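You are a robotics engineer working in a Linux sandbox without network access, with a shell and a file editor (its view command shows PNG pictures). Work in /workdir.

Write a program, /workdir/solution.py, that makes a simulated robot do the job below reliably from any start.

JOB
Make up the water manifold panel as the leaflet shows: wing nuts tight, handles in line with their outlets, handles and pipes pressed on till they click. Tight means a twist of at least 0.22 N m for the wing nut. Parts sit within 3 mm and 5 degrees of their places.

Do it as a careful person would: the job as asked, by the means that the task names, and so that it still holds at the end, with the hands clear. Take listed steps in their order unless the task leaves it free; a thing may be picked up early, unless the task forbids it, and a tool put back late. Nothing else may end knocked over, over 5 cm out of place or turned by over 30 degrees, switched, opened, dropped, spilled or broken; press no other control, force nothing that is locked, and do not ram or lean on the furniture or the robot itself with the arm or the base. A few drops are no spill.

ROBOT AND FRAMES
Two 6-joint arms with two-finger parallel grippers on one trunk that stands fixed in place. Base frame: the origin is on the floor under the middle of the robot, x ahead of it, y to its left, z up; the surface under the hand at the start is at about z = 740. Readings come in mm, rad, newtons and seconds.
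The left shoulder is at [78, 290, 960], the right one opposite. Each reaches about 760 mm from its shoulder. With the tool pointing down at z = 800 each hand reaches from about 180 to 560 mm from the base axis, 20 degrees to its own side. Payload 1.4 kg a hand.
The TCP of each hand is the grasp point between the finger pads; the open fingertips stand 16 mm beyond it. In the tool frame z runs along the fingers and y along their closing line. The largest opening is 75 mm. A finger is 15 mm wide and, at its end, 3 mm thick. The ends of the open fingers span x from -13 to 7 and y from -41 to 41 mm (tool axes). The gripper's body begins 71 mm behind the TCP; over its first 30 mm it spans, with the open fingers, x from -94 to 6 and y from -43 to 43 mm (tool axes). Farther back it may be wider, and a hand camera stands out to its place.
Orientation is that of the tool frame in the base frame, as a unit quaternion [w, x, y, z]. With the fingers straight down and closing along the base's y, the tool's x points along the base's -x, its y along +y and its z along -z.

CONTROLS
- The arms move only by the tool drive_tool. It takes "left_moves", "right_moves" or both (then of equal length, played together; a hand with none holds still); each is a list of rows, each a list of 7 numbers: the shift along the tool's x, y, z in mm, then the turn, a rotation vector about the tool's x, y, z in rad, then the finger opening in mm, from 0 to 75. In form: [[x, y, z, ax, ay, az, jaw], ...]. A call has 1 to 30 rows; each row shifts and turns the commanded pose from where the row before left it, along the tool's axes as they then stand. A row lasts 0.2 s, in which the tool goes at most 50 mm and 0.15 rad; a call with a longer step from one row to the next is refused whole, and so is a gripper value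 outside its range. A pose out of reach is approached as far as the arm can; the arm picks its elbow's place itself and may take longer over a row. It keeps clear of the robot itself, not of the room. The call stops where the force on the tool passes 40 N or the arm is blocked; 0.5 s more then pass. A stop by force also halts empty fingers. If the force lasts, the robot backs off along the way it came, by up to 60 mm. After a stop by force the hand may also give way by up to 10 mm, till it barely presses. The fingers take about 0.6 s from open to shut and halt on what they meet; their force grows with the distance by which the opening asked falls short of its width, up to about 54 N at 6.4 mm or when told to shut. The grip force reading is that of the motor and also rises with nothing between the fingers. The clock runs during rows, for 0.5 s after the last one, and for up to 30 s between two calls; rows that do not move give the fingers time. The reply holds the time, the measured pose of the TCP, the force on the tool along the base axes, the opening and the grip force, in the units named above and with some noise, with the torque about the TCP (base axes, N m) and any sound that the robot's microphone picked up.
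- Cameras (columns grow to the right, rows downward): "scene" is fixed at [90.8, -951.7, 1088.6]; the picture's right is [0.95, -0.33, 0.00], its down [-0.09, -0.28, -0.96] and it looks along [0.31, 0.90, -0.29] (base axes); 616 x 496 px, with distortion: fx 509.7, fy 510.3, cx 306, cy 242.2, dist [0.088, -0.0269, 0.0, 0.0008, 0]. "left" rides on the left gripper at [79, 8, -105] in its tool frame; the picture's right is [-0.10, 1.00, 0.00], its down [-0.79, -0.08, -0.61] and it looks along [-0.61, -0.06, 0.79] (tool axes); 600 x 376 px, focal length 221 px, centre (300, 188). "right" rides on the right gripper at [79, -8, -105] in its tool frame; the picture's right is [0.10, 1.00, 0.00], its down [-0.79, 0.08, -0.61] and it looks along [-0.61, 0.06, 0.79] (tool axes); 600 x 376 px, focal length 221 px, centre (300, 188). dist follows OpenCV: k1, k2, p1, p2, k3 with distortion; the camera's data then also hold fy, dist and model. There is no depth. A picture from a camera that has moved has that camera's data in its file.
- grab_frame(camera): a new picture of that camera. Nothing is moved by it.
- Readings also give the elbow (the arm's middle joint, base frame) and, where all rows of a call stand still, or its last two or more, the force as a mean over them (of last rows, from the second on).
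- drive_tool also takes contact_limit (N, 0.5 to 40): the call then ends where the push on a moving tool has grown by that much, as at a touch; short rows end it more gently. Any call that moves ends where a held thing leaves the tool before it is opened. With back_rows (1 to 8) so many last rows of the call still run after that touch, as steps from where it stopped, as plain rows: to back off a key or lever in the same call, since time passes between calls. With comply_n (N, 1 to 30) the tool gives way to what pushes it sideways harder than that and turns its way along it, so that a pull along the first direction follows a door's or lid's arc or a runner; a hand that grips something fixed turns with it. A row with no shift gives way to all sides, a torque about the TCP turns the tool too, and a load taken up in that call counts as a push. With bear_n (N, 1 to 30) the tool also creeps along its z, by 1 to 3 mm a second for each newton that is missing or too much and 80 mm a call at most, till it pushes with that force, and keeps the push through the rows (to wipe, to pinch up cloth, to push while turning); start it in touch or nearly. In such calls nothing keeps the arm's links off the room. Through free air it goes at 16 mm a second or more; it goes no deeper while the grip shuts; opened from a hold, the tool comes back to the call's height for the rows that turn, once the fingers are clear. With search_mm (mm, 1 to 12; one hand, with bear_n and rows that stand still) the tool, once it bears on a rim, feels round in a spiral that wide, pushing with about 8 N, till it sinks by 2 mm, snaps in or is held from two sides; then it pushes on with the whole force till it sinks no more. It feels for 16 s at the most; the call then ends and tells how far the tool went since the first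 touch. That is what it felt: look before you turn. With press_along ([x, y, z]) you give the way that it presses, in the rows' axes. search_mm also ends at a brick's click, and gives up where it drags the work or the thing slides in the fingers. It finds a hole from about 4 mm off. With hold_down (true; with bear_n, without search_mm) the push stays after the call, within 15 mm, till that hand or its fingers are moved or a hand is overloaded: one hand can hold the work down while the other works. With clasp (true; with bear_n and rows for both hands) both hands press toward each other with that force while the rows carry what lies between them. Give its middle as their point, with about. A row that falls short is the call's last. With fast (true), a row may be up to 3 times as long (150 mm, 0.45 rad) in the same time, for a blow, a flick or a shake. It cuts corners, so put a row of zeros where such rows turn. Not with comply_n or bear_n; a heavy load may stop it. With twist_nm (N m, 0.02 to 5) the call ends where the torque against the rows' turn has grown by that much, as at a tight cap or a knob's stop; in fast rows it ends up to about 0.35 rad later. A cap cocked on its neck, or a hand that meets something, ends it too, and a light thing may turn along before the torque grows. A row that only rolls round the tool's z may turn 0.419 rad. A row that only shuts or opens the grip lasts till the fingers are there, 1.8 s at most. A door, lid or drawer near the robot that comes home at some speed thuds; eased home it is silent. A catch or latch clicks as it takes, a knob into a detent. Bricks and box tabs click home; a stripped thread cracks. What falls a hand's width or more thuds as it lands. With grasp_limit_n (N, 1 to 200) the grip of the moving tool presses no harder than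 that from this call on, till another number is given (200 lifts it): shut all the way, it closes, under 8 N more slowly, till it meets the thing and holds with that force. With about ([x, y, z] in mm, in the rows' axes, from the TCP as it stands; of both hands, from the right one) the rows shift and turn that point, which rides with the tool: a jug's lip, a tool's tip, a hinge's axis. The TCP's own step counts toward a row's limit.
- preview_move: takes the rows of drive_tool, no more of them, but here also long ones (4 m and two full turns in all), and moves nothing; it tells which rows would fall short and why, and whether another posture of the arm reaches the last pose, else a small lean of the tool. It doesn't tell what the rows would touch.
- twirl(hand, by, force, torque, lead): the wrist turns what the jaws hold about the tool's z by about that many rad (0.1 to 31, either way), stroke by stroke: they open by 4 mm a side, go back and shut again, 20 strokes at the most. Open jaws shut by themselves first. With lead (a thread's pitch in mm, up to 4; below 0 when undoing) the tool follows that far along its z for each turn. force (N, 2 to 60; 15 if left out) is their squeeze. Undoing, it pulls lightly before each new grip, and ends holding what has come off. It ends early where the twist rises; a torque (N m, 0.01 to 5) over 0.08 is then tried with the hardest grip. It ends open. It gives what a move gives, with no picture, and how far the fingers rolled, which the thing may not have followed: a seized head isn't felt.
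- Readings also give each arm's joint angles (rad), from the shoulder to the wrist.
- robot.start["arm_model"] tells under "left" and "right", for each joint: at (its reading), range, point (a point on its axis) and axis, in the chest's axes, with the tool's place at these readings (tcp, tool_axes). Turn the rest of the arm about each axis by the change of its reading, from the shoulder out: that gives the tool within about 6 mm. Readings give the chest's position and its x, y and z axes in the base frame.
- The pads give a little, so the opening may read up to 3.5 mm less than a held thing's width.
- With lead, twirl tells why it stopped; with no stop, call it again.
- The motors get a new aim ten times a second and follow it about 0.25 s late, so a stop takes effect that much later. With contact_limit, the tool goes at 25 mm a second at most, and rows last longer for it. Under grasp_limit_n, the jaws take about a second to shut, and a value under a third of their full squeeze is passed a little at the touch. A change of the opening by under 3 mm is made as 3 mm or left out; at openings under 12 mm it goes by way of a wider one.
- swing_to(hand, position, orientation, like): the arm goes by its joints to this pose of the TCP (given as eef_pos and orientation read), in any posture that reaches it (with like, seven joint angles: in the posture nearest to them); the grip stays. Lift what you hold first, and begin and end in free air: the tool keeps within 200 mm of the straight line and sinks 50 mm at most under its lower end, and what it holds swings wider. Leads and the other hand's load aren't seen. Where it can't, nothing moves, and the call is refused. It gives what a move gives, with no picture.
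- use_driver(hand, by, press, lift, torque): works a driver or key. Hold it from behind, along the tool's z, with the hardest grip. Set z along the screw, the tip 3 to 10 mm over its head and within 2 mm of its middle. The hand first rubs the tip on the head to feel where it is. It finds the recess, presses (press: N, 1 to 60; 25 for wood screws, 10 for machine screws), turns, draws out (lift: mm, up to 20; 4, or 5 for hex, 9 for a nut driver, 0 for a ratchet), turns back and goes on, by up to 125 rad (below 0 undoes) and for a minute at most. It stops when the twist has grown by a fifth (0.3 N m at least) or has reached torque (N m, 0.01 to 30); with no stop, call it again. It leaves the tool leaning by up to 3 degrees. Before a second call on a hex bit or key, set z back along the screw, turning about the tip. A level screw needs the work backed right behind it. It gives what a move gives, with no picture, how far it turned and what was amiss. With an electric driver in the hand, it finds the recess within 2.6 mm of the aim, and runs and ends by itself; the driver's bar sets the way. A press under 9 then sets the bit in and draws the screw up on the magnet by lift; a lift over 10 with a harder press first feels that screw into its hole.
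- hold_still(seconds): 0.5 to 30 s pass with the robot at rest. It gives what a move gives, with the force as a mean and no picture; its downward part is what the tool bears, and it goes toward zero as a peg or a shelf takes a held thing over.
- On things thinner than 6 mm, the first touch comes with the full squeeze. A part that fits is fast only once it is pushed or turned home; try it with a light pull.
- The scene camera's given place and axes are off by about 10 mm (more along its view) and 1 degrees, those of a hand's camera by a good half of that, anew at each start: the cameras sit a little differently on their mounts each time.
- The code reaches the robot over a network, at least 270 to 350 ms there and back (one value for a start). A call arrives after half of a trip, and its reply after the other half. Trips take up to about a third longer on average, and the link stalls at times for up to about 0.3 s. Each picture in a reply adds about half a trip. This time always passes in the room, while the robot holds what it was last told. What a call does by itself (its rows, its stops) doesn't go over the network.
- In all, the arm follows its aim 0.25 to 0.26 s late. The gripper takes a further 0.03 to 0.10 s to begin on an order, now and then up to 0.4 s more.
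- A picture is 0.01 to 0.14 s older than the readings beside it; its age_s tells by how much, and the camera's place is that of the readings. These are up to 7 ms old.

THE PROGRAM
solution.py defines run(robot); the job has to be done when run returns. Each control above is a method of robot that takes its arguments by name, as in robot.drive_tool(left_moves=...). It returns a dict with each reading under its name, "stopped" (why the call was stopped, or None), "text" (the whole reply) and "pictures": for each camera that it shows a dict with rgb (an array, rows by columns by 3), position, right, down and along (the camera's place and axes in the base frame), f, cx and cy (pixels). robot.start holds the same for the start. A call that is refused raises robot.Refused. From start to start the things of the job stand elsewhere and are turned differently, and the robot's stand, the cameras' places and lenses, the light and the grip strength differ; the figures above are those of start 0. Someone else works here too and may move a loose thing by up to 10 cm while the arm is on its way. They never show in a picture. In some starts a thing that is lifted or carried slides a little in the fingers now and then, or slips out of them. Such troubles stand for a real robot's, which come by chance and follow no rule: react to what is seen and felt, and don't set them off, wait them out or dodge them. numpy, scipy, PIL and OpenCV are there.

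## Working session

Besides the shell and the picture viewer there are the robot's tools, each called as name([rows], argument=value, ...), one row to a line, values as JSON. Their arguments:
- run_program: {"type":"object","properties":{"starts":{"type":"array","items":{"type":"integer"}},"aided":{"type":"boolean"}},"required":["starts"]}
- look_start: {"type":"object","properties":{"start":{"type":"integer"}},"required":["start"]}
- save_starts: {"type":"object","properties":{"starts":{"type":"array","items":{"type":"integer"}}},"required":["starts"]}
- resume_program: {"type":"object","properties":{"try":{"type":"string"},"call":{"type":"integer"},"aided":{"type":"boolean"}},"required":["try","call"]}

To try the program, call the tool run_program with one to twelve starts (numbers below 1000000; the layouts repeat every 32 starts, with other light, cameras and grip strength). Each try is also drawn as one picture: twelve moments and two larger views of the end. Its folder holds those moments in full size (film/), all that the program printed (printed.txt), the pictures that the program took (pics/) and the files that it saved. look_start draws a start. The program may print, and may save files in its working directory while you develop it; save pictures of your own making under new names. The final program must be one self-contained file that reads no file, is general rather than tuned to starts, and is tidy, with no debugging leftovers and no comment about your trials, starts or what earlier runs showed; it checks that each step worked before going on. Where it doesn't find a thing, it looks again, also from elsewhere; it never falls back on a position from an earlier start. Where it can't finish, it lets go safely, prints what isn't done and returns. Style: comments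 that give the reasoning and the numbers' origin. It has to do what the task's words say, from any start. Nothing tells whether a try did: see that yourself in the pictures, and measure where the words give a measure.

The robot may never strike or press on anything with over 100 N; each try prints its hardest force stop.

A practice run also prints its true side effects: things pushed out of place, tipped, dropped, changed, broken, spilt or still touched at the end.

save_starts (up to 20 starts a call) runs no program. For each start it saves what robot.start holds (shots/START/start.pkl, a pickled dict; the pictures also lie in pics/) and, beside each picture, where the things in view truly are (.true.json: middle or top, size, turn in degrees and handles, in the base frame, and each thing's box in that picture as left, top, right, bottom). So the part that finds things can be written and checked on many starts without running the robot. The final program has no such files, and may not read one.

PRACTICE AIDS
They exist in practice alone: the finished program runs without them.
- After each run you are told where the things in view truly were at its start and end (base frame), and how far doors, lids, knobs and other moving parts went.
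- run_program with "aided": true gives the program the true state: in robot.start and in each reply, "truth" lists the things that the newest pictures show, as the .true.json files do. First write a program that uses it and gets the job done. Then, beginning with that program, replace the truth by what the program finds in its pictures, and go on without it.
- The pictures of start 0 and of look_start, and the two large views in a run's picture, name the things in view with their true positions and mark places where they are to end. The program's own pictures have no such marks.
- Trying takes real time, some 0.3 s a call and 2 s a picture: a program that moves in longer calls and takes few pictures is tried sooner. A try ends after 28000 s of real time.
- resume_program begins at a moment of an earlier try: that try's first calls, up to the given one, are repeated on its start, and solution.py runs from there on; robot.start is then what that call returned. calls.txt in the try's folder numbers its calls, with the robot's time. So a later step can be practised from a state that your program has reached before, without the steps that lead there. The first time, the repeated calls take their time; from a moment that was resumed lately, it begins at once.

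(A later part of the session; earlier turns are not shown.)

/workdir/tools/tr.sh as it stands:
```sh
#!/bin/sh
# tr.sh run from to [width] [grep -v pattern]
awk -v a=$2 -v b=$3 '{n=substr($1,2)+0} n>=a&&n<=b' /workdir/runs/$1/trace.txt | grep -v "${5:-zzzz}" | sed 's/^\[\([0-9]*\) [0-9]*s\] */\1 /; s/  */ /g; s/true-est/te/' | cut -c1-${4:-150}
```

```bash
cd /workdir; cat src/head.py src/kin.py src/solid.py; cat src/world.py
```

```text
from collections import Counter
from contextlib import suppress

import cv2
import numpy as np
from numpy.linalg import inv
from scipy.linalg import block_diag
from scipy.ndimage import gaussian_filter1d, maximum_filter1d
from scipy.spatial import ConvexHull
from scipy.spatial.distance import cdist
from scipy.spatial.transform import Rotation as Rot

DICE = np.random.default_rng(1)   # for the searches that go by random trials


def unit(v):
    v = np.asarray(v, float)
    return v / np.linalg.norm(v, axis=-1, keepdims=True)


def rot(v):
    return Rot.from_rotvec(np.asarray(v, float)).as_matrix()


def rotvec(R):
    return Rot.from_matrix(R).as_rotvec()


def pose(R=None, p=(0, 0, 0)):
    T = np.eye(4)
    if R is not None:
        T[:3, :3] = R
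    T[:3, 3] = p
    return T


def read_pose(r, hand):
    w, x, y, z = r[hand + '_orientation']
    return pose(Rot.from_quat([x, y, z, w]).as_matrix(), r[hand + '_eef_pos'])


DOWN = np.diag([-1., 1, -1])
UP = np.array([0., 0, 1])


def spin(axis, angle):
    """Rotation matrices about one unit axis (Rodrigues), for any shape of angles."""
    K = np.cross(np.eye(3), axis)
    a = np.asarray(angle, float)[..., None, None]
    return np.eye(3) + np.sin(a) * K + (1 - np.cos(a)) * (K @ K)


class Chain:
    """One arm's nominal kinematics, from robot.start['arm_model']."""
    REAL = [0, 1, 3, 4, 5, 6]   # the model's third joint has no range

    def __init__(self, start, hand):
        m = start['arm_model'][hand]
        chest = np.array(start['chest position'], float)
        self.at = np.array(m['at'])[self.REAL]
        self.lo, self.hi = np.array(m['range'])[self.REAL].T
        self.point = np.array(m['point'])[self.REAL] + chest
        self.axis = unit(np.array(m['axis'])[self.REAL])
        self.home = pose(Rot.from_matrix(np.array(m['tool_axes']).T).as_matrix(), m['tcp'] + chest)
        P, A = self.point, self.axis
        wrist = P[5] + A[5] * ((P[4] - P[5]) @ A[5])
        self.wrist = (inv(self.home) @ np.append(wrist, 1))[:3]
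        self.links = np.linalg.norm([P[2] - P[1], P[3] - P[2], wrist - P[3]], axis=1)
        self.shoulder = np.linalg.norm((P[1] - P[0])[:2]), P[1, 2]
        radial = np.cross(A[1], UP)
        self.sense = np.sign([A[0, 2], 1, 1, 1, A[4] @ radial, A[5] @ self.home[:3, 2]])
        self.zero = self.at - self.sense * self._angles(self.home)[0]

    def frames(self, q):
        """The motion of each link from the model's posture, for joint angles (..., 6)."""
        q = np.asarray(q, float)
        T, out = np.eye(4), []
        for j in range(6):
            S = np.zeros(q.shape[:-1] + (4, 4))
            S[..., :3, :3] = R = spin(self.axis[j], q[..., j] - self.at[j])
            S[..., :3, 3] = self.point[j] - R @ self.point[j]
            S[..., 3, 3] = 1
            T = T @ S
            out.append(T)
        return out

    def fk(self, q):
        return self.frames(q)[-1] @ self.home

    def _angles(self, T):
        R, p = T[..., :3, :3], T[..., :3, 3]
        w = p + R @ self.wrist - self.point[0] * [1, 1, 0]
        az = np.arctan2(w[..., 1], w[..., 0])
        out = np.stack([np.cos(az), np.sin(az), 0 * az], -1)
        side = np.cross(UP, out)
        sx, sy, sz = np.moveaxis(np.einsum('...i,...ij->...j', side, R), -1, 0)
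        pitch = np.pi - np.arctan2((R[..., 2] * out).sum(-1), -R[..., 2, 2])
        a, b, c = self.links
        r = np.hypot(w[..., 0], w[..., 1]) - self.shoulder[0] - c * np.sin(pitch)
        h = w[..., 2] - self.shoulder[1] - c * np.cos(pitch)
        span = np.hypot(r, h)
        bend = np.arccos(np.clip((span ** 2 - a * a - b * b) / (2 * a * b), -1, 1))
        lift = np.arctan2(r, h) - np.arctan2(b * np.sin(bend), a + b * np.cos(bend))
        q = [az, lift, bend, pitch - lift - bend, np.arcsin(np.clip(sz, -1, 1)), np.arctan2(sx, sy)]
        return np.stack(q, -1), a + b - span

    def ik(self, T):
        """Joint angles for tool poses (..., 4, 4), and the room left to the nearest limit in rad.

        The stretched elbow counts as a limit, at 100 mm of spare reach to the radian."""
        q, spare = self._angles(T)
        q = self.zero + self.sense * q
        return q, np.minimum(np.minimum(q - self.lo, self.hi - q).min(-1), spare / 100)


# ---------------------------------------------------------------- solids

NONE, RED, BLUE, WOOD, MAT, GREY, STEEL, BRASS, BLACK, HOLE, HAND = range(11)


def carry(T, points):
    return points @ np.swapaxes(T[..., :3, :3], -1, -2) + T[..., None, :3, 3]


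class Solid:
    """A convex solid between two rings of corners."""
    SPACING = 1.5   # mm between edge samples: about two pixels at the fingertips

    def __init__(self, stuff, lower, upper):
        self.stuff = stuff
        a, b = np.array(lower, float), np.array(upper, float)
        self.corners = np.vstack([a, b])
        n = len(a)
        a2, b2 = np.roll(a, -1, 0), np.roll(b, -1, 0)
        normals = unit(np.vstack([np.cross(b2 - a, b - a2), np.cross(a, a2).sum(0), np.cross(b, b2).sum(0)]))
        on_face = np.vstack([a, a[0], b[0]])
        self.normals = normals * np.sign(((on_face - self.corners.mean(0)) * normals).sum(1))[:, None]
        self.offsets = (self.normals * on_face).sum(1)
        edges = []
        for i in range(n):
            for p, q, other in ((a[i], a2[i], n), (b[i], b2[i], n + 1), (a[i], b[i], (i - 1) % n)):
                length = np.linalg.norm(q - p)
                count = int(np.ceil(min(length / self.SPACING, 8 + length / 6) - 0.37)) or 1
                for t in (np.arange(count) + 0.5) / count:
                    edges.append([p + t * (q - p), (q - p) / count, self.normals[i], self.normals[other]])
        self.edges = np.array(edges)


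def prism(stuff, axis, outline, low, high, taper=1.0):
    """An outline in the plane of the two other axes, drawn out along one axis."""
    outline = np.array(outline, float)
    top = outline.mean(0) + (outline - outline.mean(0)) * taper
    return Solid(stuff, np.insert(outline, axis, low, 1), np.insert(top, axis, high, 1))


def box(stuff, x0, x1, y0, y1, z0, z1):
    return prism(stuff, 2, [(x0, y0), (x1, y0), (x1, y1), (x0, y1)], z0, z1)


def rod(stuff, axis, middle, radius, low, high, taper=1.0, sides=20, phase=0.0):
    a = (np.arange(sides) + phase) * 2 * np.pi / sides
    return prism(stuff, axis, middle + radius * np.c_[np.cos(a), np.sin(a)], low, high, taper)


class Shape:
    """Solids that move together."""

    def __init__(self, solids):
        self.solids = solids
        self.stuff = np.array([s.stuff for s in solids])
        most = max(len(s.offsets) for s in solids)
        self.normals = np.array([np.resize(s.normals, (most, 3)) for s in solids])
        self.offsets = np.array([np.resize(s.offsets, most) for s in solids])
        self.bounds = np.array([[s.corners.min(0), s.corners.max(0)] for s in solids])
        self.corners = np.vstack([s.corners for s in solids])
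        self.middle = (self.corners.min(0) + self.corners.max(0)) / 2
        self.radius = np.linalg.norm(self.corners - self.middle, axis=1).max()
        self.edges = np.vstack([s.edges for s in solids])
        spaced = np.vstack([self.corners, self.edges[:, 0]])
        self.points = spaced[np.unique(np.rint(spaced / (3 + self.radius / 12)), axis=0, return_index=True)[1]]
        self.hull = self.corners[ConvexHull(self.corners).vertices]
        self.sharp = (self.edges[:, 2] * self.edges[:, 3]).sum(1) < 0.8

    def depth(self, p, margin):
        """How deep each point lies in the shape, or less than 0 outside it; exact within the margin."""
        flat = p.reshape(-1, 3)
        depth = np.full(len(flat), -float(margin))
        close = np.nonzero(np.linalg.norm(flat - self.middle, axis=1) < self.radius + margin)[0]
        for solid, (low, high) in zip(self.solids, self.bounds):
            near = close[((flat[close] > low - margin) & (flat[close] < high + margin)).all(1)]
            depth[near] = np.maximum(depth[near], (solid.offsets - flat[near] @ solid.normals.T).min(1))
        return depth.reshape(p.shape[:-1])

    def outline(self, eye):
        """The edge samples that can show from the eye: silhouettes and sharp creases."""
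        facing = np.einsum('nij,nj->ni', self.edges[:, 2:], eye - self.edges[:, 0]) > 0
        return np.nonzero((facing[:, 0] != facing[:, 1]) | (facing[:, 0] & self.sharp))[0]

    def cast(self, eye, rays):
        """Distance, stuff and normal where each unit ray first meets the shape."""
        depth, stuff, normal = np.full(len(rays), np.inf), np.zeros(len(rays), int), np.zeros_like(rays)
        to = self.middle - eye
        near = np.nonzero(to @ to - (rays @ to) ** 2 < self.radius ** 2)[0]
        slab = (self.bounds - eye).astype('f4').transpose(1, 2, 0)[..., None] / (rays[near].T[:, None] + 1e-9).astype('f4')
        k, r = np.nonzero(np.minimum(*slab).max(0) <= np.maximum(*slab).min(0))
        r = near[r]
        slope = np.einsum('nij,nj->ni', self.normals[k], rays[r]) + 1e-12
        t = (self.offsets - self.normals @ eye)[k] / slope
        entry = np.where(slope < 0, t, 0)
        face, entry = entry.argmax(1), entry.max(1)
        hit = np.nonzero((entry > 0) & (entry <= np.where(slope > 0, t, np.inf).min(1)))[0]
        hit = hit[np.argsort(-entry[hit])]   # the nearest is written last
        depth[r[hit]], stuff[r[hit]], normal[r[hit]] = entry[hit], self.stuff[k[hit]], self.normals[k[hit], face[hit]]
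        return depth, stuff, normal


# ---------------------------------------------------------------- where things are

def adjoint(T):
    """Turns a small motion (turn, shift) in T's own axes into one about the base's origin."""
    A = np.zeros((6, 6))
    A[:3, :3] = A[3:, 3:] = T[:3, :3]
    A[3:, :3] = np.cross(np.eye(3), T[:3, 3]) @ T[:3, :3]
    return A


def nudge(step):
    return pose(rot(step[:3]), step[3:])


def spread(up, yaw, tilt, level, height):
    """The covariance of a pose, from its deviations about and along an axis and across it."""
    along = np.outer(up, up)
    across = np.eye(3) - along
    return block_diag(yaw ** 2 * along + tilt ** 2 * across, height ** 2 * along + level ** 2 * across)


def scatter(cov, count):
    scale = np.sqrt(np.diag(cov).clip(1e-18))
    size, axes = np.linalg.eigh(cov / np.outer(scale, scale))
    return DICE.normal(size=(count, len(cov))) * np.sqrt(size.clip(0)) @ axes.T * scale


class Thing:
    """A rigid body whose pose is kept relative to its carrier: the room, another thing or a hand."""

    def __init__(self, world, name, shape, size=6, rough=False):
        self.world, self.name, self.shape, self.rough = world, name, shape, rough
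        self.local, self.carrier = None, None
        self.misses = 0   # in how many pictures in a row it was not where I thought
        self.slot = world.allot(self, size)

    @property
    def T(self):
        return self.local if self.carrier is None else self.carrier.T @ self.local

    def shift(self, step):
        if len(step) and self.local is not None:
            self.local = self.local @ nudge(step)

    def jacobian(self):
        J = np.zeros((6, len(self.world.P))) if self.carrier is None else self.carrier.jacobian()
        if self.slot.stop > self.slot.start:
            J[:, self.slot] = adjoint(self.T)
        return J

    def put(self, T, cov, carrier=None):
        """Starts the estimate afresh at this pose in the base frame."""
        self.carrier, self.local = carrier, T if carrier is None else inv(carrier.T) @ T
        P = self.world.P
        P[self.slot] = P[:, self.slot] = 0
        P[self.slot, self.slot] = cov

    def loosen(self, cov):
        self.world.P[self.slot, self.slot] += cov


class Ghost:
    """A shape at a pose relative to a thing, outside the filter."""
    rough = False

    def __init__(self, shape, local, carrier):
        self.shape, self.local, self.carrier = shape, local, carrier

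    @property
    def T(self):
        return self.carrier.T @ self.local


class Limb:
    """An arm as it truly stands: the readings, corrected by what its pictures have shown.

    The errors are the base's pose, each joint's zero and give under weight, a passing
    error in each joint that fades as the arm moves on, and the camera's seat."""
    BASE, ZERO, GIVE, PLAY, MOUNT = (slice(i, i + 6) for i in range(0, 30, 6))
    USUAL = np.r_[0, -0.015, 0, 0, 0, 0, np.zeros(6), 0, 0.001, 0.001, 0.008, 0.015, 0.005, np.zeros(12)]
    SIGMA = np.r_[[0.015] * 3, [6] * 3, [0.03] * 6, 0, 0.001, 0.002, 0.008, 0.01, 0.01,
                  0.0015, 0.0015, 0.0015, 0.003, 0.003, 0.003, [0.008] * 3, [5.5] * 3]
    MASSES = 1.5, 1.0, 0.5, 0.4, 0.7   # kg, upper arm to gripper, as is usual for such an arm

    def __init__(self, world, start, hand):
        self.world, self.hand = world, hand
        self.chain = Chain(start, hand)
        self.mount = inv(self.chain.home) @ camera_pose(start['pictures'][hand])
        self.slot = world.allot(self, 30)
        self.play = slice(self.slot.start + self.PLAY.start, self.slot.start + self.PLAY.stop)
        self.error = self.USUAL.copy()
        world.P[self.slot, self.slot] = np.diag(self.SIGMA ** 2)
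        self.q = self.q_seen = self.chain.at.copy()
        self.load, self._T, self.balance = 0.0, None, np.ones(3, "f4")
        self.opening = np.inf
        self.fingers, self.palm = Thing(world, 'fingers', None, 0), Thing(world, 'palm', None, 0, rough=True)
        for part in self.fingers, self.palm:
            part.carrier, part.local = self, np.eye(4)
        self.set(self.q, start[hand + '_opening'])

    def set(self, q, opening=None):
        self.q, self._T = np.array(q), None
        if opening is not None and abs(opening - self.opening) > 0.05:
            self.opening = opening
            self.fingers.shape, self.palm.shape = fingers_shape(max(opening, 0)), palm_shape(max(opening, 0))

    def shift(self, step):
        self.error, self._T = self.error + step, None

    def _joints(self, q):
        F = np.array(self.chain.frames(q))
        points = np.einsum('jab,jb->ja', F[:, :3, :3], self.chain.point) + F[:, :3, 3]
        return points, np.einsum('jab,jb->ja', F[:, :3, :3], self.chain.axis), F[-1] @ self.chain.home

    def _torques(self, q):
        """What gravity puts on each joint, in N m."""
        p, axes, T = self._joints(q)
        centres = np.array([(p[1] + p[2]) / 2, (p[2] + p[3]) / 2, p[4], p[5], carry(T, np.array([[-40, 0, -95]]))[0], T[:3, 3]])
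        weight = np.array([*self.MASSES, self.load])[:, None] * -9.81e-3 * UP
        return np.array([np.cross(centres[max(j - 1, 0):] - p[j], weight[max(j - 1, 0):]).sum(0) @ axes[j] for j in range(6)])

    def _bend(self, q):
        return self.error[self.ZERO] + self.error[self.PLAY] + self.error[self.GIVE] * self._torques(q)

    def _base(self):
        foot = pose(None, self.chain.point[0])
        return foot @ nudge(self.error[self.BASE]) @ inv(foot)

    def true(self, q):
        return self._base() @ self.chain.fk(q + self._bend(q))
< truncated lines 347-388 >
        self.q_seen = self.q.copy()
        self.world.P[self.play] *= keep
        self.world.P[:, self.play] *= keep
        self.loosen(np.sqrt(1 - keep ** 2))
        self.error[self.PLAY] *= keep
        self._T = None


def camera_pose(picture):
    axes = np.array([picture['right'], picture['down'], picture['along']]).T
    return pose(Rot.from_matrix(axes).as_matrix(), picture['position'])


# The tint of each stuff (red against green, yellow against blue) and how far it strays.
TINTS = {RED: (0.35, 0.23, 0.13, 0.13), BLUE: (-0.09, -0.28, 0.06, 0.11), WOOD: (0.08, 0.17, 0.04, 0.055),
         MAT: (-0.01, 0.035, 0.03, 0.05), GREY: (0.02, 0.045, 0.035, 0.05), STEEL: (0.03, 0.05, 0.06, 0.09),
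         BRASS: (0.12, 0.32, 0.09, 0.12), BLACK: (0.015, 0.04, 0.04, 0.055), HAND: (0.01, 0.01, 0.09, 0.12)}


def tint(rgb):
    r, g, b = np.moveaxis(np.asarray(rgb, 'f4'), -1, 0)
    total = r + g + b + 12   # the 12 calms the grain in the darkest pixels
    return np.stack([(r - g) / total, (r + g - 2 * b) / total / 3 ** 0.5], -1)


def gloom(rgb):
    """From 0 to 1: how far a pixel may be black stuff whatever its tint, as that mirrors what is near."""
    return 1 / (1 + (rgb.sum(-1, keepdims=True) / 150) ** 2)


class View:
    """One picture of a hand's camera."""

    def __init__(self, limb, picture):
        self.limb, self.rgb = limb, np.ascontiguousarray(picture['rgb'][..., :3])
        self.f = picture['f']
        self.centre = np.array([picture['cx'], picture['cy']]) - 0.5   # pixel centres lie on whole numbers
        self.size = np.array(self.rgb.shape[1::-1])
        self.report = {}   # for each thing the share of its edges that were matched, and their length
        self.light = 250   # the sum of the mat's three colours; about this, where no mat is in sight

    @property
    def floats(self):
        return self.rgb.astype('f4')

    def anchor(self, thing):
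        """Keeps the camera's pose relative to a thing, so that it follows later corrections."""
        self.ground, self.local = thing, inv(thing.T) @ self.limb.camera
        self.fingers = [Ghost(part.shape, inv(thing.T) @ part.T, thing) for part in (self.limb.fingers, self.limb.palm)]

    @property
    def camera(self):
        return self.ground.T @ self.local

    def share(self, *things):
        """The matched share of these things' edges, or None where too little of them is in sight."""
        seen = np.array([self.report[t] for t in things if t in self.report]).reshape(-1, 2)
        return np.average(seen[:, 0], weights=seen[:, 1]) if seen[:, 1].sum() > 25 else None

    def project(self, p):
        return p[..., :2] / np.maximum(p[..., 2:], 1) * self.f + self.centre

    def rays(self, uv):
        return unit(np.concatenate([(uv - self.centre) / self.f, np.ones(uv.shape[:-1] + (1,))], -1))

    def inside(self, uv, margin=2):
        return ((uv >= margin) & (uv <= self.size - 1 - margin)).all(-1)


def cast(things, eye, rays):
    """Distance, stuff, normal and index of the thing that each ray meets first."""
    depth, stuff = np.full(len(rays), np.inf), np.zeros(len(rays), int)
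    normal, which = np.zeros_like(rays), np.full(len(rays), -1)
    for k, thing in enumerate(things):
        T = thing.T
        d, s, n = thing.shape.cast((eye - T[:3, 3]) @ T[:3, :3], rays @ T[:3, :3])
        first = d < depth
        depth[first], stuff[first], normal[first], which[first] = d[first], s[first], n[first] @ T[:3, :3].T, k
    return depth, stuff, normal, which


class Edges:
    """The things' edges as a camera should see them, and the edges near them in its picture."""

    def __init__(self, view, things, reach):
        C, scenery = view.limb.camera, things + [t for t in view.limb.world.things() if t not in things]
        found = []
        for k, thing in enumerate(things):
            M = inv(C) @ thing.T
            e = thing.shape.edges[thing.shape.outline(inv(M)[:3, 3])]
            p = carry(M, e[:, 0])
            uv = view.project(p)
            run = view.project(p + e[:, 1] @ M[:3, :3].T) - uv
            found.append(np.c_[np.full(len(p), k), p, uv, run][(p[:, 2] > 25) & view.inside(uv, 3)])
        a = np.vstack(found)
        length = np.linalg.norm(a[:, 6:], axis=1) + 1e-9
        n = a[:, [7, 6]] * [1, -1] / length[:, None]
        uv = a[:, 4:6]
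        rays = view.rays(np.vstack([uv, uv - 0.9 * n, uv + 0.9 * n])) @ C[:3, :3].T
        depth, stuff, normal, which = cast(scenery, C[:3, 3], rays)
        stuff, normal, which = stuff.reshape(3, -1), normal.reshape(3, -1, 3), which.reshape(3, -1)
        border = (stuff[1] != stuff[2]) | (which[1] != which[2]) & (stuff[1] != HAND)
        crease = ~border & ((normal[1] * normal[2]).sum(1) < 0.5) & (stuff[1] != HAND)
        keep = (depth[:len(a)] > np.linalg.norm(a[:, 1:4], axis=1) - 0.5) & (border | crease)
        keep &= (which[1:] == a[:, 0]).any(0) & ~np.array([t.rough for t in scenery] + [False])[which[1:]].any(0)
        self.which, self.uv, self.n = a[keep, 0].astype(int), uv[keep], n[keep]
        # Neighbours closer than 2.5 pixels tell the same. Creases are rounded and count less, but for
        # the black bars': those are their clearest edges, and easily taken for their outline.
        self.stuff, self.sharp = stuff[1:, keep], (border | (stuff[1] == BLACK))[keep]
        self.weight = np.minimum(length[keep] / 2.5, 1) * np.where(self.sharp, 1, 0.2)
        p = a[keep, 1:4]
        pull = np.c_[self.n, -(self.n * p[:, :2]).sum(1) / p[:, 2]] * view.f / p[:, 2:] @ C[:3, :3].T
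        self.points = carry(C, p)
        self.J = np.c_[np.cross(self.points, pull), pull]   # pixels across the edge for a motion about the origin
        if len(p):
            self._search(view, reach)

    def _search(self, view, reach):
        t = np.arange(-np.ceil(reach) - 3, np.ceil(reach) + 3.1, 0.5)
        at = (self.uv[:, None] + self.n[:, None] * t[:, None]).astype('f4')
        line = cv2.remap(view.floats, at, None, cv2.INTER_CUBIC, borderMode=cv2.BORDER_REPLICATE).clip(0)
        slope = np.linalg.norm(gaussian_filter1d(line, 1.3, 1, order=1), axis=2) * 2
        smooth = gaussian_filter1d(line, 1.3, 1)
        tints = tint(smooth * view.limb.balance)
        left, mid, right = slope[:, 4:-6], slope[:, 5:-5], slope[:, 6:-4]
        self.offset = t[5:-5] + (0.25 * (left - right) / np.minimum(left + right - 2 * mid, -1e-3)).clip(-0.3, 0.3)
        # An edge counts by its contrast, and by how well the colours 2 pixels to either side suit the model.
        faint = 2.5 + 0.025 * smooth[:, 5:-5].sum(2)
        self.score = ((mid >= left) & (mid > right)) * mid ** 2 / (mid ** 2 + faint ** 2)
        table = np.array([TINTS.get(s, (0, 0, 9, 9)) for s in range(HAND + 1)], 'f4')
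        sides, usual = (tints[:, 1:-9], tints[:, 9:-1]), table[self.stuff][:, :, None]
        wanted = (usual[1] - usual[0])[..., :2] * (usual[..., 2:] < 1).all(0)
        size = (wanted ** 2).sum(2) + 1e-9
        dark = gloom(smooth)
        for seen, own, toward, stuff, dim in zip(sides, usual, (wanted, -wanted), self.stuff, (dark[:, 1:-9], dark[:, 9:-1])):
            off = (seen - own[..., :2]) * (1 - dim * (stuff == BLACK)[:, None, None])
            off -= toward * ((off * toward).sum(2) / size).clip(0, 0.35)[..., None]   # colour bleeds over an edge
            self.score *= (0.08 + np.exp(-0.5 * ((off / own[..., 2:]) ** 2).sum(2))).clip(0, 0.5) / 0.5
        darker = (self.stuff[0] == HAND) * 1. - (self.stuff[1] == HAND)   # the fingers are darker than most things
        self.score *= np.where(darker[:, None] * (smooth[:, 9:-1] - smooth[:, 1:-9]).sum(2) < 0, 0.3, 1)
        share = ((sides[1] - sides[0]) * wanted).sum(2) / size
        self.score *= np.where(size > 0.01, (share * 3.5).clip(0.03, 1), 1)

    def pick(self, expected, width):
        """Each sample's best edge within about this width of where it is expected, and its score."""
        vote = self.score * np.exp(-0.5 * ((self.offset - expected[:, None]) / width[:, None]) ** 2)
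        best = np.arange(len(vote)), vote.argmax(1)
        return self.offset[best], self.score[best]

    def trial(self, rows, mean, cov, doubt):
        """The motion that puts most samples on edges, by ever narrower random trials, and that share."""
        J, middle = self.J[rows], self.score.shape[1] // 2
        x, width = mean + scatter(cov, int(min(500 * doubt, 5000))), min(0.6 * doubt, 3.5)
        while True:
            table = gaussian_filter1d(maximum_filter1d(self.score[rows], 2 * int(width * 1.3) + 1, 1), width, 1)
            table[:, [0, -1]] = 0
            at = np.rint(2 * x @ J.T + middle).astype(int).clip(0, 2 * middle)
            share = table[np.arange(len(J)), at] @ self.weight[rows] / self.weight[rows].sum()
            x = x[np.argsort(-share)[:50]]
            if width < 0.9:
                return x[0], share.max()
            near = np.linalg.solve(np.eye(6) + cov @ J.T @ J * 6 / len(J) / width ** 2, cov)
            x, width = np.vstack([x, np.repeat(x, 30, 0) + scatter(near, 1500)]), width * 0.75


class World:
    """One Kalman filter over the errors of both arms and the poses of all things."""

    def __init__(self):
        self.P, self.members = np.zeros((0, 0)), []

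    def allot(self, member, size):
        self.members.append(member)
        self.P = np.pad(self.P, (0, size))
        return slice(len(self.P) - size, len(self.P))

    def things(self):
        return [m for m in self.members if isinstance(m, Thing) and m.local is not None]

    def shift(self, step):
        for member in self.members:
            member.shift(step[member.slot])

    def save(self):
        return self.P.copy(), [m.error.copy() if isinstance(m, Limb) else m.local for m in self.members]

    def restore(self, saved):
        self.P = saved[0].copy()
        for member, state in zip(self.members, saved[1]):
            if isinstance(member, Limb):
                member.shift(state - member.error)
            else:
                member.local = state

    def _solve(self, H, b):
        used = np.nonzero(H.any(0))[0]
        gain = self.P[:, used] @ np.linalg.inv(np.eye(len(used)) + H[np.ix_(used, used)] @ self.P[np.ix_(used, used)])
        return gain @ b[used], gain @ H[np.ix_(used, used)] @ self.P[used]

    def measure(self, J, miss, sigma):
        """A plain update: rows J of the state miss what was measured by so much."""
        step, gained = self._solve(J.T @ J / sigma ** 2, J.T @ miss / sigma ** 2)
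        self.shift(step)
        self.P -= (gained + gained.T) / 2

    def _guess(self, edges, groups):
        """A first estimate for the fit: the things are tried in turn, the largest first."""
        P, estimate = self.P.copy(), np.zeros(len(self.P))
        for thing, rows, A in sorted(groups, key=lambda group: -edges.weight[group[1]].sum()):
            rows = np.nonzero(rows & edges.sharp)[0]
            rows = rows[::len(rows) // 150 + 1]
            mean, cov, J = A @ estimate, A @ P @ A.T, edges.J[rows]
            doubt = np.sqrt(((J @ cov) * J).sum() / max(len(rows), 1))
            if doubt > 0.8 and len(rows) > 12:
                motion, share = edges.trial(rows, mean, cov, doubt)
                if share > 0.3:
                    H = 12 * J.T @ J / len(rows)
                    gain = P @ A.T @ np.linalg.solve(H @ cov + np.eye(6), H)
                    estimate, P = estimate + gain @ (motion - mean), P - gain @ A @ P
        return estimate

    def fit(self, view, things, rounds=2, reach=18):
        """Fits the things' edges to a picture; returns each one's matched share and edge length."""
        limb = view.limb
        total, gained, width, report = np.zeros(len(self.P)), 0 * self.P, 3.5, {}
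        for turn in range(rounds):
            edges = Edges(view, things, 3 if turn else reach)
            if not len(edges.uv):
                break
            lens = limb.jacobian(camera=True)
            groups = [(things[k], edges.which == k, things[k].jacobian() - lens) for k in np.unique(edges.which)]
            estimate = total if turn else self._guess(edges, groups)
            doubt, expected = np.zeros((2, len(edges.uv)))
            for thing, rows, A in groups:
                doubt[rows] = ((edges.J[rows] @ (A @ self.P @ A.T)) * edges.J[rows]).sum(1)
                expected[rows] = edges.J[rows] @ (A @ (estimate - total))
            doubt = 1 + 2 * np.sqrt(doubt.clip(0))
            for _ in range(4):
                near = np.minimum(doubt, width)
                offset, score = edges.pick(expected, near)
                weight = edges.weight * score / (1 + (2 * (offset - expected) / near) ** 2) ** 2 / 0.5 ** 2
                weight *= edges.sharp | (near < 2)
                H, b = np.zeros_like(self.P), np.zeros(len(self.P))
                for thing, rows, A in groups:
                    JW = edges.J[rows].T * weight[rows]
                    info = JW @ edges.J[rows]
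                    soft = np.linalg.inv(np.eye(6) + info @ self._shared(edges.points[rows], view))
                    H += A.T @ soft @ info @ A
                    b += A.T @ soft @ JW @ offset[rows]
                estimate, gained = self._solve(H, b + H @ total)
                for thing, rows, A in groups:
                    expected[rows] = edges.J[rows] @ (A @ (estimate - total))
                width = max(width * 0.85, 1.2)
            self.shift(estimate - total)
            total = estimate
            offset, score = edges.pick(expected, np.ones(len(expected)))
            good = np.minimum(score * 2, 1) * (abs(offset - expected) < 1)
            report = {thing: (np.average(good[rows], weights=edges.weight[rows]), edges.weight[rows].sum() * 2.5)
                      for thing, rows, A in groups}
        self.P -= (gained + gained.T) / 2
        return report

    def even_out(self, view):
        """Sets the camera's white balance so that the mat has its usual tint."""
        uv = np.mgrid[10:view.size[0]:12, 5:view.size[1]:12].reshape(2, -1).T
        C = view.limb.camera
        mat = uv[cast(self.things(), C[:3, 3], view.rays(uv) @ C[:3, :3].T)[1] == MAT]
        if len(mat) > 40:
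            rgb = view.floats[mat[:, 1], mat[:, 0]] + 4
            view.light = np.median(rgb.sum(1))
            gains = np.array([0.34, 0.35, 0.31]) / np.median(rgb / rgb.sum(1, keepdims=True), 0)
            view.limb.balance += 0.4 * (gains.clip(0.85, 1.15) - view.limb.balance).astype('f4')

    @staticmethod
    def _shared(points, view):
        """The error that all edges of a thing share in one picture (blur, light, my models): 0.25 pixel."""
        middle = points.mean(0)
        sight = middle - view.limb.camera[:3, 3]
        mm = 0.25 * np.linalg.norm(sight) / view.f
        size = points.std(0).sum() * 1.5 + 3
        A = adjoint(pose(None, middle))
        deep = max(mm * np.linalg.norm(sight) / size, mm)
        return A @ spread(unit(sight), 0.5 * mm / size, mm / size, mm, deep) @ A.T
```

run_program(starts=[35,31,10,7], aided=true)

```text
start 35: the program ran to its end; ended at 3114 s after 1401 calls; force stops 0; side effects: none; picture: runs/033_start35/film.png
truly, at the start (base frame, mm): manifold panel middle [393.0, -240.0, 796.0], turned -90.0 degrees; hot manifold middle [434.0, -463.0, 779.0], turned 180.0 degrees; clamp bar middle [331.0, -570.0, 760.0], turned 0.0 degrees; cold manifold middle [434.0, -18.0, 779.0], turned 0.0 degrees; clamp bar middle [332.0, 90.0, 760.0], turned 0.0 degrees; wing nut middle [449.0, -549.0, 761.0], turned -22.0 degrees; red valve handle middle [274.0, -543.0, 763.0], turned 109.0 degrees; red pipe stub middle [518.0, -585.0, 799.0], turned -90.0 degrees; red valve handle middle [283.0, -450.0, 763.0], turned 157.0 degrees; red pipe stub middle [458.0, -585.0, 799.0], turned -90.0 degrees; red valve handle middle [308.0, -649.0, 749.0], turned 101.0 degrees; red pipe stub middle [398.0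, -585.0, 799.0], turned -90.0 degrees; wing nut middle [266.0, 123.0, 761.0], turned -127.0 degrees; blue valve handle middle [232.0, -264.0, 763.0], turned 41.0 degrees; blue pipe stub middle [519.0, 105.0, 799.0], turned -90.0 degrees; blue valve handle middle [282.0, 5.0, 763.0], turned -162.0 degrees
truly, at the end (base frame, mm): manifold panel middle [394.0, -239.0, 796.0], turned -90.0 degrees; hot manifold middle [461.0, -233.0, 803.0], turned -90.0 degrees; cold manifold middle [329.0, -232.0, 803.0], turned 90.0 degrees; clamp bar middle [393.0, -331.0, 818.0], turned -90.0 degrees; red valve handle middle [462.0, -289.0, 820.0], turned -90.0 degrees; wing nut middle [394.0, -331.0, 834.0], turned 72.0 degrees; blue valve handle middle [327.0, -288.0, 820.0], turned 89.0 degrees; blue pipe stub middle [286.0, -288.0, 854.0], turned -78.0 degrees; blue valve handle middle [327.0, -188.0, 820.0], turned 90.0 degrees; blue pipe stub middle [286.0, -238.0, 854.0], turned -78.0 degrees; blue valve handle middle [327.0, -238.0, 820.0], turned -90.0 degrees; blue pipe stub middle [286.0, -188.0, 854.0], turned -120.0 degrees; manifold kit board middle [394.0, -240.0, 757.0], turned -90.0 degrees
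1 troubles: the blue handle is not where I thought; The panel is made up.

start 31: the program ran to its end; ended at 3044 s after 1410 calls; force stops 0; side effects: none; picture: runs/033_start31/film.png
truly, at the start (base frame, mm): manifold panel middle [446.0, -269.0, 796.0], turned -89.0 degrees; hot manifold middle [490.0, -491.0, 779.0], turned -179.0 degrees; clamp bar middle [389.0, -600.0, 760.0], turned 1.0 degrees; cold manifold middle [484.0, -46.0, 779.0], turned 1.0 degrees; clamp bar middle [380.0, 60.0, 760.0], turned 1.0 degrees; wing nut middle [481.0, -580.0, 761.0], turned 153.0 degrees; red valve handle middle [264.0, -314.0, 748.0], turned -121.0 degrees; red pipe stub middle [576.0, -612.0, 799.0], turned -89.0 degrees; red valve handle middle [285.0, -430.0, 763.0], turned -67.0 degrees; red pipe stub middle [516.0, -613.0, 799.0], turned -89.0 degrees; red valve handle middle [291.0, -541.0, 763.0], turned -59.0 degrees; red pipe stub middle [456.0, -614.0, 799.0], turned -89.0 degrees; wing nut middle [316.0, 84.0, 764.0], turned -89.0 degrees; blue valve handle middle [281.0, -115.0, 763.0], turned 93.0 degrees; blue pipe stub middle [566.0, 77.0, 799.0], turned -89.0 degrees; blue valve handle middle [272.0, 138.0, 749.0], turned -55.0 degrees
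truly, at the end (base frame, mm): manifold panel middle [447.0, -268.0, 796.0], turned -89.0 degrees; hot manifold middle [513.0, -261.0, 803.0], turned -89.0 degrees; clamp bar middle [449.0, -361.0, 818.0], turned 91.0 degrees; cold manifold middle [382.0, -262.0, 803.0], turned 91.0 degrees; clamp bar middle [446.0, -176.0, 818.0], turned -89.0 degrees; wing nut middle [448.0, -360.0, 834.0], turned 64.0 degrees; red valve handle middle [514.0, -217.0, 820.0], turned 90.0 degrees; red pipe stub middle [556.0, -317.0, 854.0], turned -57.0 degrees; red valve handle middle [515.0, -317.0, 820.0], turned -90.0 degrees; red pipe stub middle [556.0, -267.0, 854.0], turned -46.0 degrees; red valve handle middle [515.0, -267.0, 820.0], turned -89.0 degrees; red pipe stub middle [555.0, -217.0, 854.0], turned -48.0 degrees; wing nut middle [446.0, -176.0, 834.0], turned -133.0 degrees; blue valve handle middle [381.0, -268.0, 820.0], turned 90.0 degrees; blue pipe stub middle [340.0, -269.0, 854.0], turned -164.0 degrees; blue valve handle middle [381.0, -318.0, 820.0], turned 91.0 degrees
1 troubles: the clamp bar is not where I thought; The panel is made up.

start 10: the program ran to its end; ended at 2942 s after 1352 calls; force stops 0; side effects: none; picture: runs/033_start10/film.png
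truly, at the start (base frame, mm): manifold panel middle [436.0, -122.0, 796.0], turned -91.0 degrees; hot manifold middle [474.0, -345.0, 779.0], turned 179.0 degrees; clamp bar middle [370.0, -451.0, 760.0], turned -1.0 degrees; cold manifold middle [480.0, 100.0, 779.0], turned -1.0 degrees; clamp bar middle [378.0, 209.0, 760.0], turned -1.0 degrees; wing nut middle [261.0, -290.0, 750.0], turned 99.0 degrees; red valve handle middle [321.0, -300.0, 763.0], turned -62.0 degrees; red pipe stub middle [557.0, -468.0, 799.0], turned -91.0 degrees; red valve handle middle [305.0, -355.0, 763.0], turned -91.0 degrees; red pipe stub middle [497.0, -468.0, 799.0], turned -91.0 degrees; red valve handle middle [454.0, -424.0, 763.0], turned 90.0 degrees; red pipe stub middle [437.0, -467.0, 799.0], turned -91.0 degrees; wing nut middle [338.0, 221.0, 761.0], turned -115.0 degrees; blue valve handle middle [250.0, -204.0, 749.0], turned -4.0 degrees; blue pipe stub middle [565.0, 222.0, 799.0], turned -91.0 degrees; blue valve handle middle [262.0, 209.0, 748.0], turned -20.0 degrees
truly, at the end (base frame, mm): manifold panel middle [435.0, -120.0, 796.0], turned -91.0 degrees; hot manifold middle [501.0, -115.0, 803.0], turned -91.0 degrees; clamp bar middle [434.0, -213.0, 818.0], turned 89.0 degrees; cold manifold middle [370.0, -114.0, 803.0], turned 89.0 degrees; clamp bar middle [436.0, -29.0, 818.0], turned 89.0 degrees; wing nut middle [436.0, -28.0, 834.0], turned 5.0 degrees; red valve handle middle [502.0, -121.0, 820.0], turned -91.0 degrees; red pipe stub middle [544.0, -72.0, 854.0], turned -58.0 degrees; red valve handle middle [501.0, -171.0, 820.0], turned -91.0 degrees; red pipe stub middle [543.0, -122.0, 854.0], turned 164.0 degrees; red valve handle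 middle [503.0, -71.0, 820.0], turned -91.0 degrees; red pipe stub middle [542.0, -172.0, 854.0], turned -92.0 degrees; wing nut middle [434.0, -212.0, 834.0], turned 49.0 degrees; blue valve handle middle [367.0, -170.0, 820.0], turned -91.0 degrees; blue pipe stub middle [327.0, -169.0, 854.0], turned -152.0 degrees; blue valve handle middle [368.0, -120.0, 820.0], turned -91.0 degrees
1 troubles: the wing nut is not where I thought; The panel is made up.

start 7: the program ran to its end; ended at 3247 s after 1501 calls; force stops 0; side effects: none; picture: runs/033_start7/film.png
truly, at the start (base frame, mm): manifold panel middle [451.0, -210.0, 796.0], turned -88.0 degrees; hot manifold middle [500.0, -431.0, 779.0], turned -178.0 degrees; clamp bar middle [401.0, -542.0, 760.0], turned 2.0 degrees; cold manifold middle [484.0, 14.0, 779.0], turned 2.0 degrees; clamp bar middle [377.0, 118.0, 760.0], turned 2.0 degrees; wing nut middle [290.0, -562.0, 752.0], turned 83.0 degrees; red valve handle middle [302.0, -464.0, 763.0], turned -129.0 degrees; red pipe stub middle [588.0, -550.0, 799.0], turned -88.0 degrees; red valve handle middle [290.0, -294.0, 763.0], turned 102.0 degrees; red pipe stub middle [528.0, -552.0, 799.0], turned -88.0 degrees; red valve handle middle [266.0, -211.0, 748.0], turned 130.0 degrees; red pipe stub middle [468.0, -554.0, 799.0], turned -88.0 degrees; wing nut middle [343.0, 145.0, 761.0], turned -97.0 degrees; blue valve handle middle [262.0, -92.0, 748.0], turned 85.0 degrees; blue pipe stub middle [564.0, 139.0, 799.0], turned -88.0 degrees; blue valve handle middle [257.0, 162.0, 753.0], turned -178.0 degrees
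truly, at the end (base frame, mm): manifold panel middle [451.0, -209.0, 796.0], turned -88.0 degrees; hot manifold middle [517.0, -200.0, 803.0], turned -88.0 degrees; clamp bar middle [448.0, -117.0, 818.0], turned 91.0 degrees; cold manifold middle [385.0, -204.0, 803.0], turned 92.0 degrees; clamp bar middle [453.0, -301.0, 818.0], turned -88.0 degrees; wing nut middle [448.0, -117.0, 834.0], turned 20.0 degrees; red valve handle middle [520.0, -256.0, 820.0], turned -88.0 degrees; red pipe stub middle [561.0, -255.0, 854.0], turned -45.0 degrees; red valve handle middle [518.0, -206.0, 820.0], turned 92.0 degrees; red pipe stub middle [559.0, -205.0, 854.0], turned -44.0 degrees; red valve handle middle [517.0, -156.0, 820.0], turned -88.0 degrees; red pipe stub middle [558.0, -155.0, 854.0], turned 89.0 degrees; wing nut middle [454.0, -301.0, 834.0], turned -100.0 degrees; blue valve handle middle [384.0, -210.0, 820.0], turned -88.0 degrees; blue pipe stub middle [345.0, -262.0, 854.0], turned 61.0 degrees; blue valve handle middle [383.0, -160.0, 820.0], turned 91.0 degrees
1 troubles: the blue handle is not where I thought; The panel is made up.
```

```bash
cd /workdir; for r in 35 31 10 7; do echo == $r; grep "PRINT\|SHOVE" runs/033_start$r/trace.txt | cut -c1-140; grep "STROKE" runs/033_start$r/trace.txt | grep -B1 "True" | cut -c1-150; done; sh tools/tr.sh 033_start35 85 140 130 | grep -v " look" | tail -30
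```

```text
== 35
[965 2587s] PRINT Trouble: the blue handle is not where I thought
[1401 3882s] PRINT The panel is made up.
[1401 3882s] PRINT calls 1401 secs 3882 cpu 348
[531 1323s] STROKE r w38 d8 lean 0 plan 3.11 False z 53.2  8N/0.10 8N/0.09 3N/0.06 6N/0.07 6N/0.12 4N/0.06 6N/0.07 5N/0.09
[548 1371s] STROKE r w38 d8 lean 10 plan 3.24 True z 53.1  6N/0.17 7N/0.32 10N/0.42 8N/0.51 9N/0.65
--
[758 1982s] STROKE r w38 d8 lean 0 plan 3.11 False z 53.1  3N/0.11 6N/0.09 7N/0.09 7N/0.11 6N/0.09 3N/0.08 4N/0.09 4N/0.14
[774 2025s] STROKE r w38 d8 lean 10 plan 3.24 True z 53.1  7N/0.25 2N/0.41 2N/0.54 7N/0.69
== 31
[223 498s] PRINT Trouble: the clamp bar is not where I thought
[1410 3997s] PRINT The panel is made up.
[1410 3998s] PRINT calls 1410 secs 3998 cpu 341
[482 1177s] STROKE r w38 d8 lean 10 plan 3.24 False z 53.1  9N/0.15 5N/0.10 10N/0.09 11N/0.12 7N/0.08 5N/0.10 5N/0.10 5N/0.16
[498 1224s] STROKE r w38 d8 lean 0 plan 3.11 True z 53.0  6N/0.19 8N/0.35 3N/0.45 5N/0.58
--
[682 1850s] STROKE r w15 d8 lean 10 plan 3.24 False z 53.2  9N/0.09 10N/0.11 10N/0.12 3N/0.14 8N/0.11 6N/0.12 6N/0.25 3N/0.42
[697 1892s] STROKE r w15 d8 lean 0 plan 3.11 True z 52.7  9N/0.53 8N/0.35 11N/0.64
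== 10
[293 653s] PRINT Trouble: the wing nut is not where I thought
[1352 3520s] PRINT The panel is made up.
[1352 3521s] PRINT calls 1352 secs 3521 cpu 342
[526 1296s] STROKE r w15 d8 lean 10 plan 3.24 False z 52.8  5N/0.11 6N/0.12 11N/0.14 2N/0.10 12N/0.10 2N/0.11 10N/0.14 6N/0.11
[545 1363s] STROKE r w15 d8 lean 10 plan 3.11 True z 52.5  3N/0.26 6N/0.31 4N/0.41 9N/0.49 9N/0.49 6N/0.33 10N/0.81
--
[759 1939s] STROKE r w38 d8 lean 10 plan 3.24 False z 52.9  8N/0.13 9N/0.11 9N/0.08 8N/0.09 8N/0.13 7N/0.09 5N/0.10 6N/0.08
[777 1994s] STROKE r w38 d8 lean 0 plan 3.11 True z 52.7  8N/0.10 2N/0.17 1N/0.31 8N/0.42 7N/0.50 6N/0.68
== 7
[1039 2603s] PRINT Trouble: the blue handle is not where I thought
[1501 3792s] PRINT The panel is made up.
[1501 3792s] PRINT calls 1501 secs 3792 cpu 393
[575 1276s] STROKE r w38 d8 lean 0 plan 3.11 False z 53.0  7N/0.10 9N/0.10 8N/0.09 5N/0.10 4N/0.07 5N/0.09 5N/0.10 4N/0.10
[591 1324s] STROKE r w38 d8 lean 0 plan 3.24 True z 52.8  8N/0.25 1N/0.38 5N/0.50 7N/0.68
--
[776 1972s] STROKE r w15 d8 lean 0 plan 3.11 False z 53.0  10N/0.10 9N/0.10 9N/0.10 9N/0.12 9N/0.07 7N/0.06 7N/0.09 8N/0.10
[793 2022s] STROKE r w15 d8 lean 0 plan 3.24 True z 53.3  10N/0.25 10N/0.39 2N/0.54 8N/0.46 9N/0.69
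89 search cold manifold [450. -34. 774.] -> [437. -11. 779.] tilt 0 0.60
89 search red handle [ 286. -541. 761.] -> [ 285. -540. 763.] tilt 0 0.66
89 search red handle [ 292. -445. 761.] -> [ 293. -447. 764.] tilt 0 0.67
89 search red handle [ 489. -518. 761.] -> [ 475. -522. 832.] tilt 98 0.00
89 search red handle [ 441. -495. 812.] -> [ 442. -492. 816.] tilt 66 0.09
89 search red handle [ 389. -495. 812.] -> [ 392. -493. 816.] tilt 51 0.08
89 search red handle [ 320. -649. 747.] -> [ 320. -646. 749.] tilt 0 0.56
89 search blue handle [285. 7. 761.] -> [284. 9. 763.] tilt 0 0.65
89 search blue handle [268. 55. 761.] -> [266. 53. 764.] tilt 0 0.63
89 search blue handle [ 241. -266. 761.] -> [ 238. -262. 762.] tilt 0 0.67
89 search wing nut [267. 127. 761.] -> [265. 127. 762.] tilt 90 0.66
89 search wing nut [ 462. -538. 760.] -> [ 460. -543. 762.] tilt 90 0.70
89 search clamp bar [328. 88. 762.] -> [332. 95. 760.] tilt 0 0.71
89 search clamp bar [ 338. -564. 762.] -> [ 342. -566. 761.] tilt 0 0.67
89 MARK 01
89 STEP fit_manifold hot manifold
89 ROUTE blue handle [ 238. -262. 762.] tilt 0 cost 0.9 right w 16.0 d 7 lean [0. 0.] goal 4 [276. -57. 754.] 3s
94 settle r [-0.6 -0. 0.1 0. 0.1 -0.1] lead [ 1. 2. -1. -2. 0. -2.]
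97 settle r [-0.3 0.6 0.6 0.1 0.2 0.2] lead [-2. 1. 2. -5. 2. 3.]
98 grip [-0.3 0.6 0.6 0.1 0.2 0.2] 14.5
106 down [ 0.1 -1.6 0.3 -0.3 0.2 -0.2] push 0 F [-1.1, -0.6, 2.4] 
110 ROUTE hot manifold [ 444. -458. 779.] tilt 0 cost 1.0 right w 20.3 d 8 lean [10. 10.] goal 0 [ 429. -234. 797.] 1s
116 settle r [-0.9 0.8 0.5 0.2 0.2 0.3] lead [-0. 2. -1. -4. 2. 4.]
119 settle r [-0.4 0.9 0.5 0.1 0.1 -0.1] lead [-2. 1. -0. -4. 0. -3.]
120 grip [-0.4 0.9 0.5 0.1 0.1 -0.1] 19.8
128 settle r [-0.7 -0.1 0.3 -0.1 0.1 0.1] lead [-0. 2. -2. -1. -1. 1.] trim [0. 0. 0. 0. 0. 0.]
131 settle r [-0.5 -0. -0.8 -0. 0.2 0. ] lead [-0. -2. -0. -1. -0. 0.] trim [0. 0. 0. 0. 0. 0.]
134 down [0.9 0.4 5.5] t0.3 y0.0 push 0 F [0.2, -1.6, -1.9] 
135 down [ 0.8 -0.1 1.6] t0.3 y0.0 push 0 F [-3.7, -0.5, -4.0] 
136 down [ 0.8 -0.3 0.3] t0.3 y-0.1 push 0 F [-6.5, -1.1, -3.1] 
```

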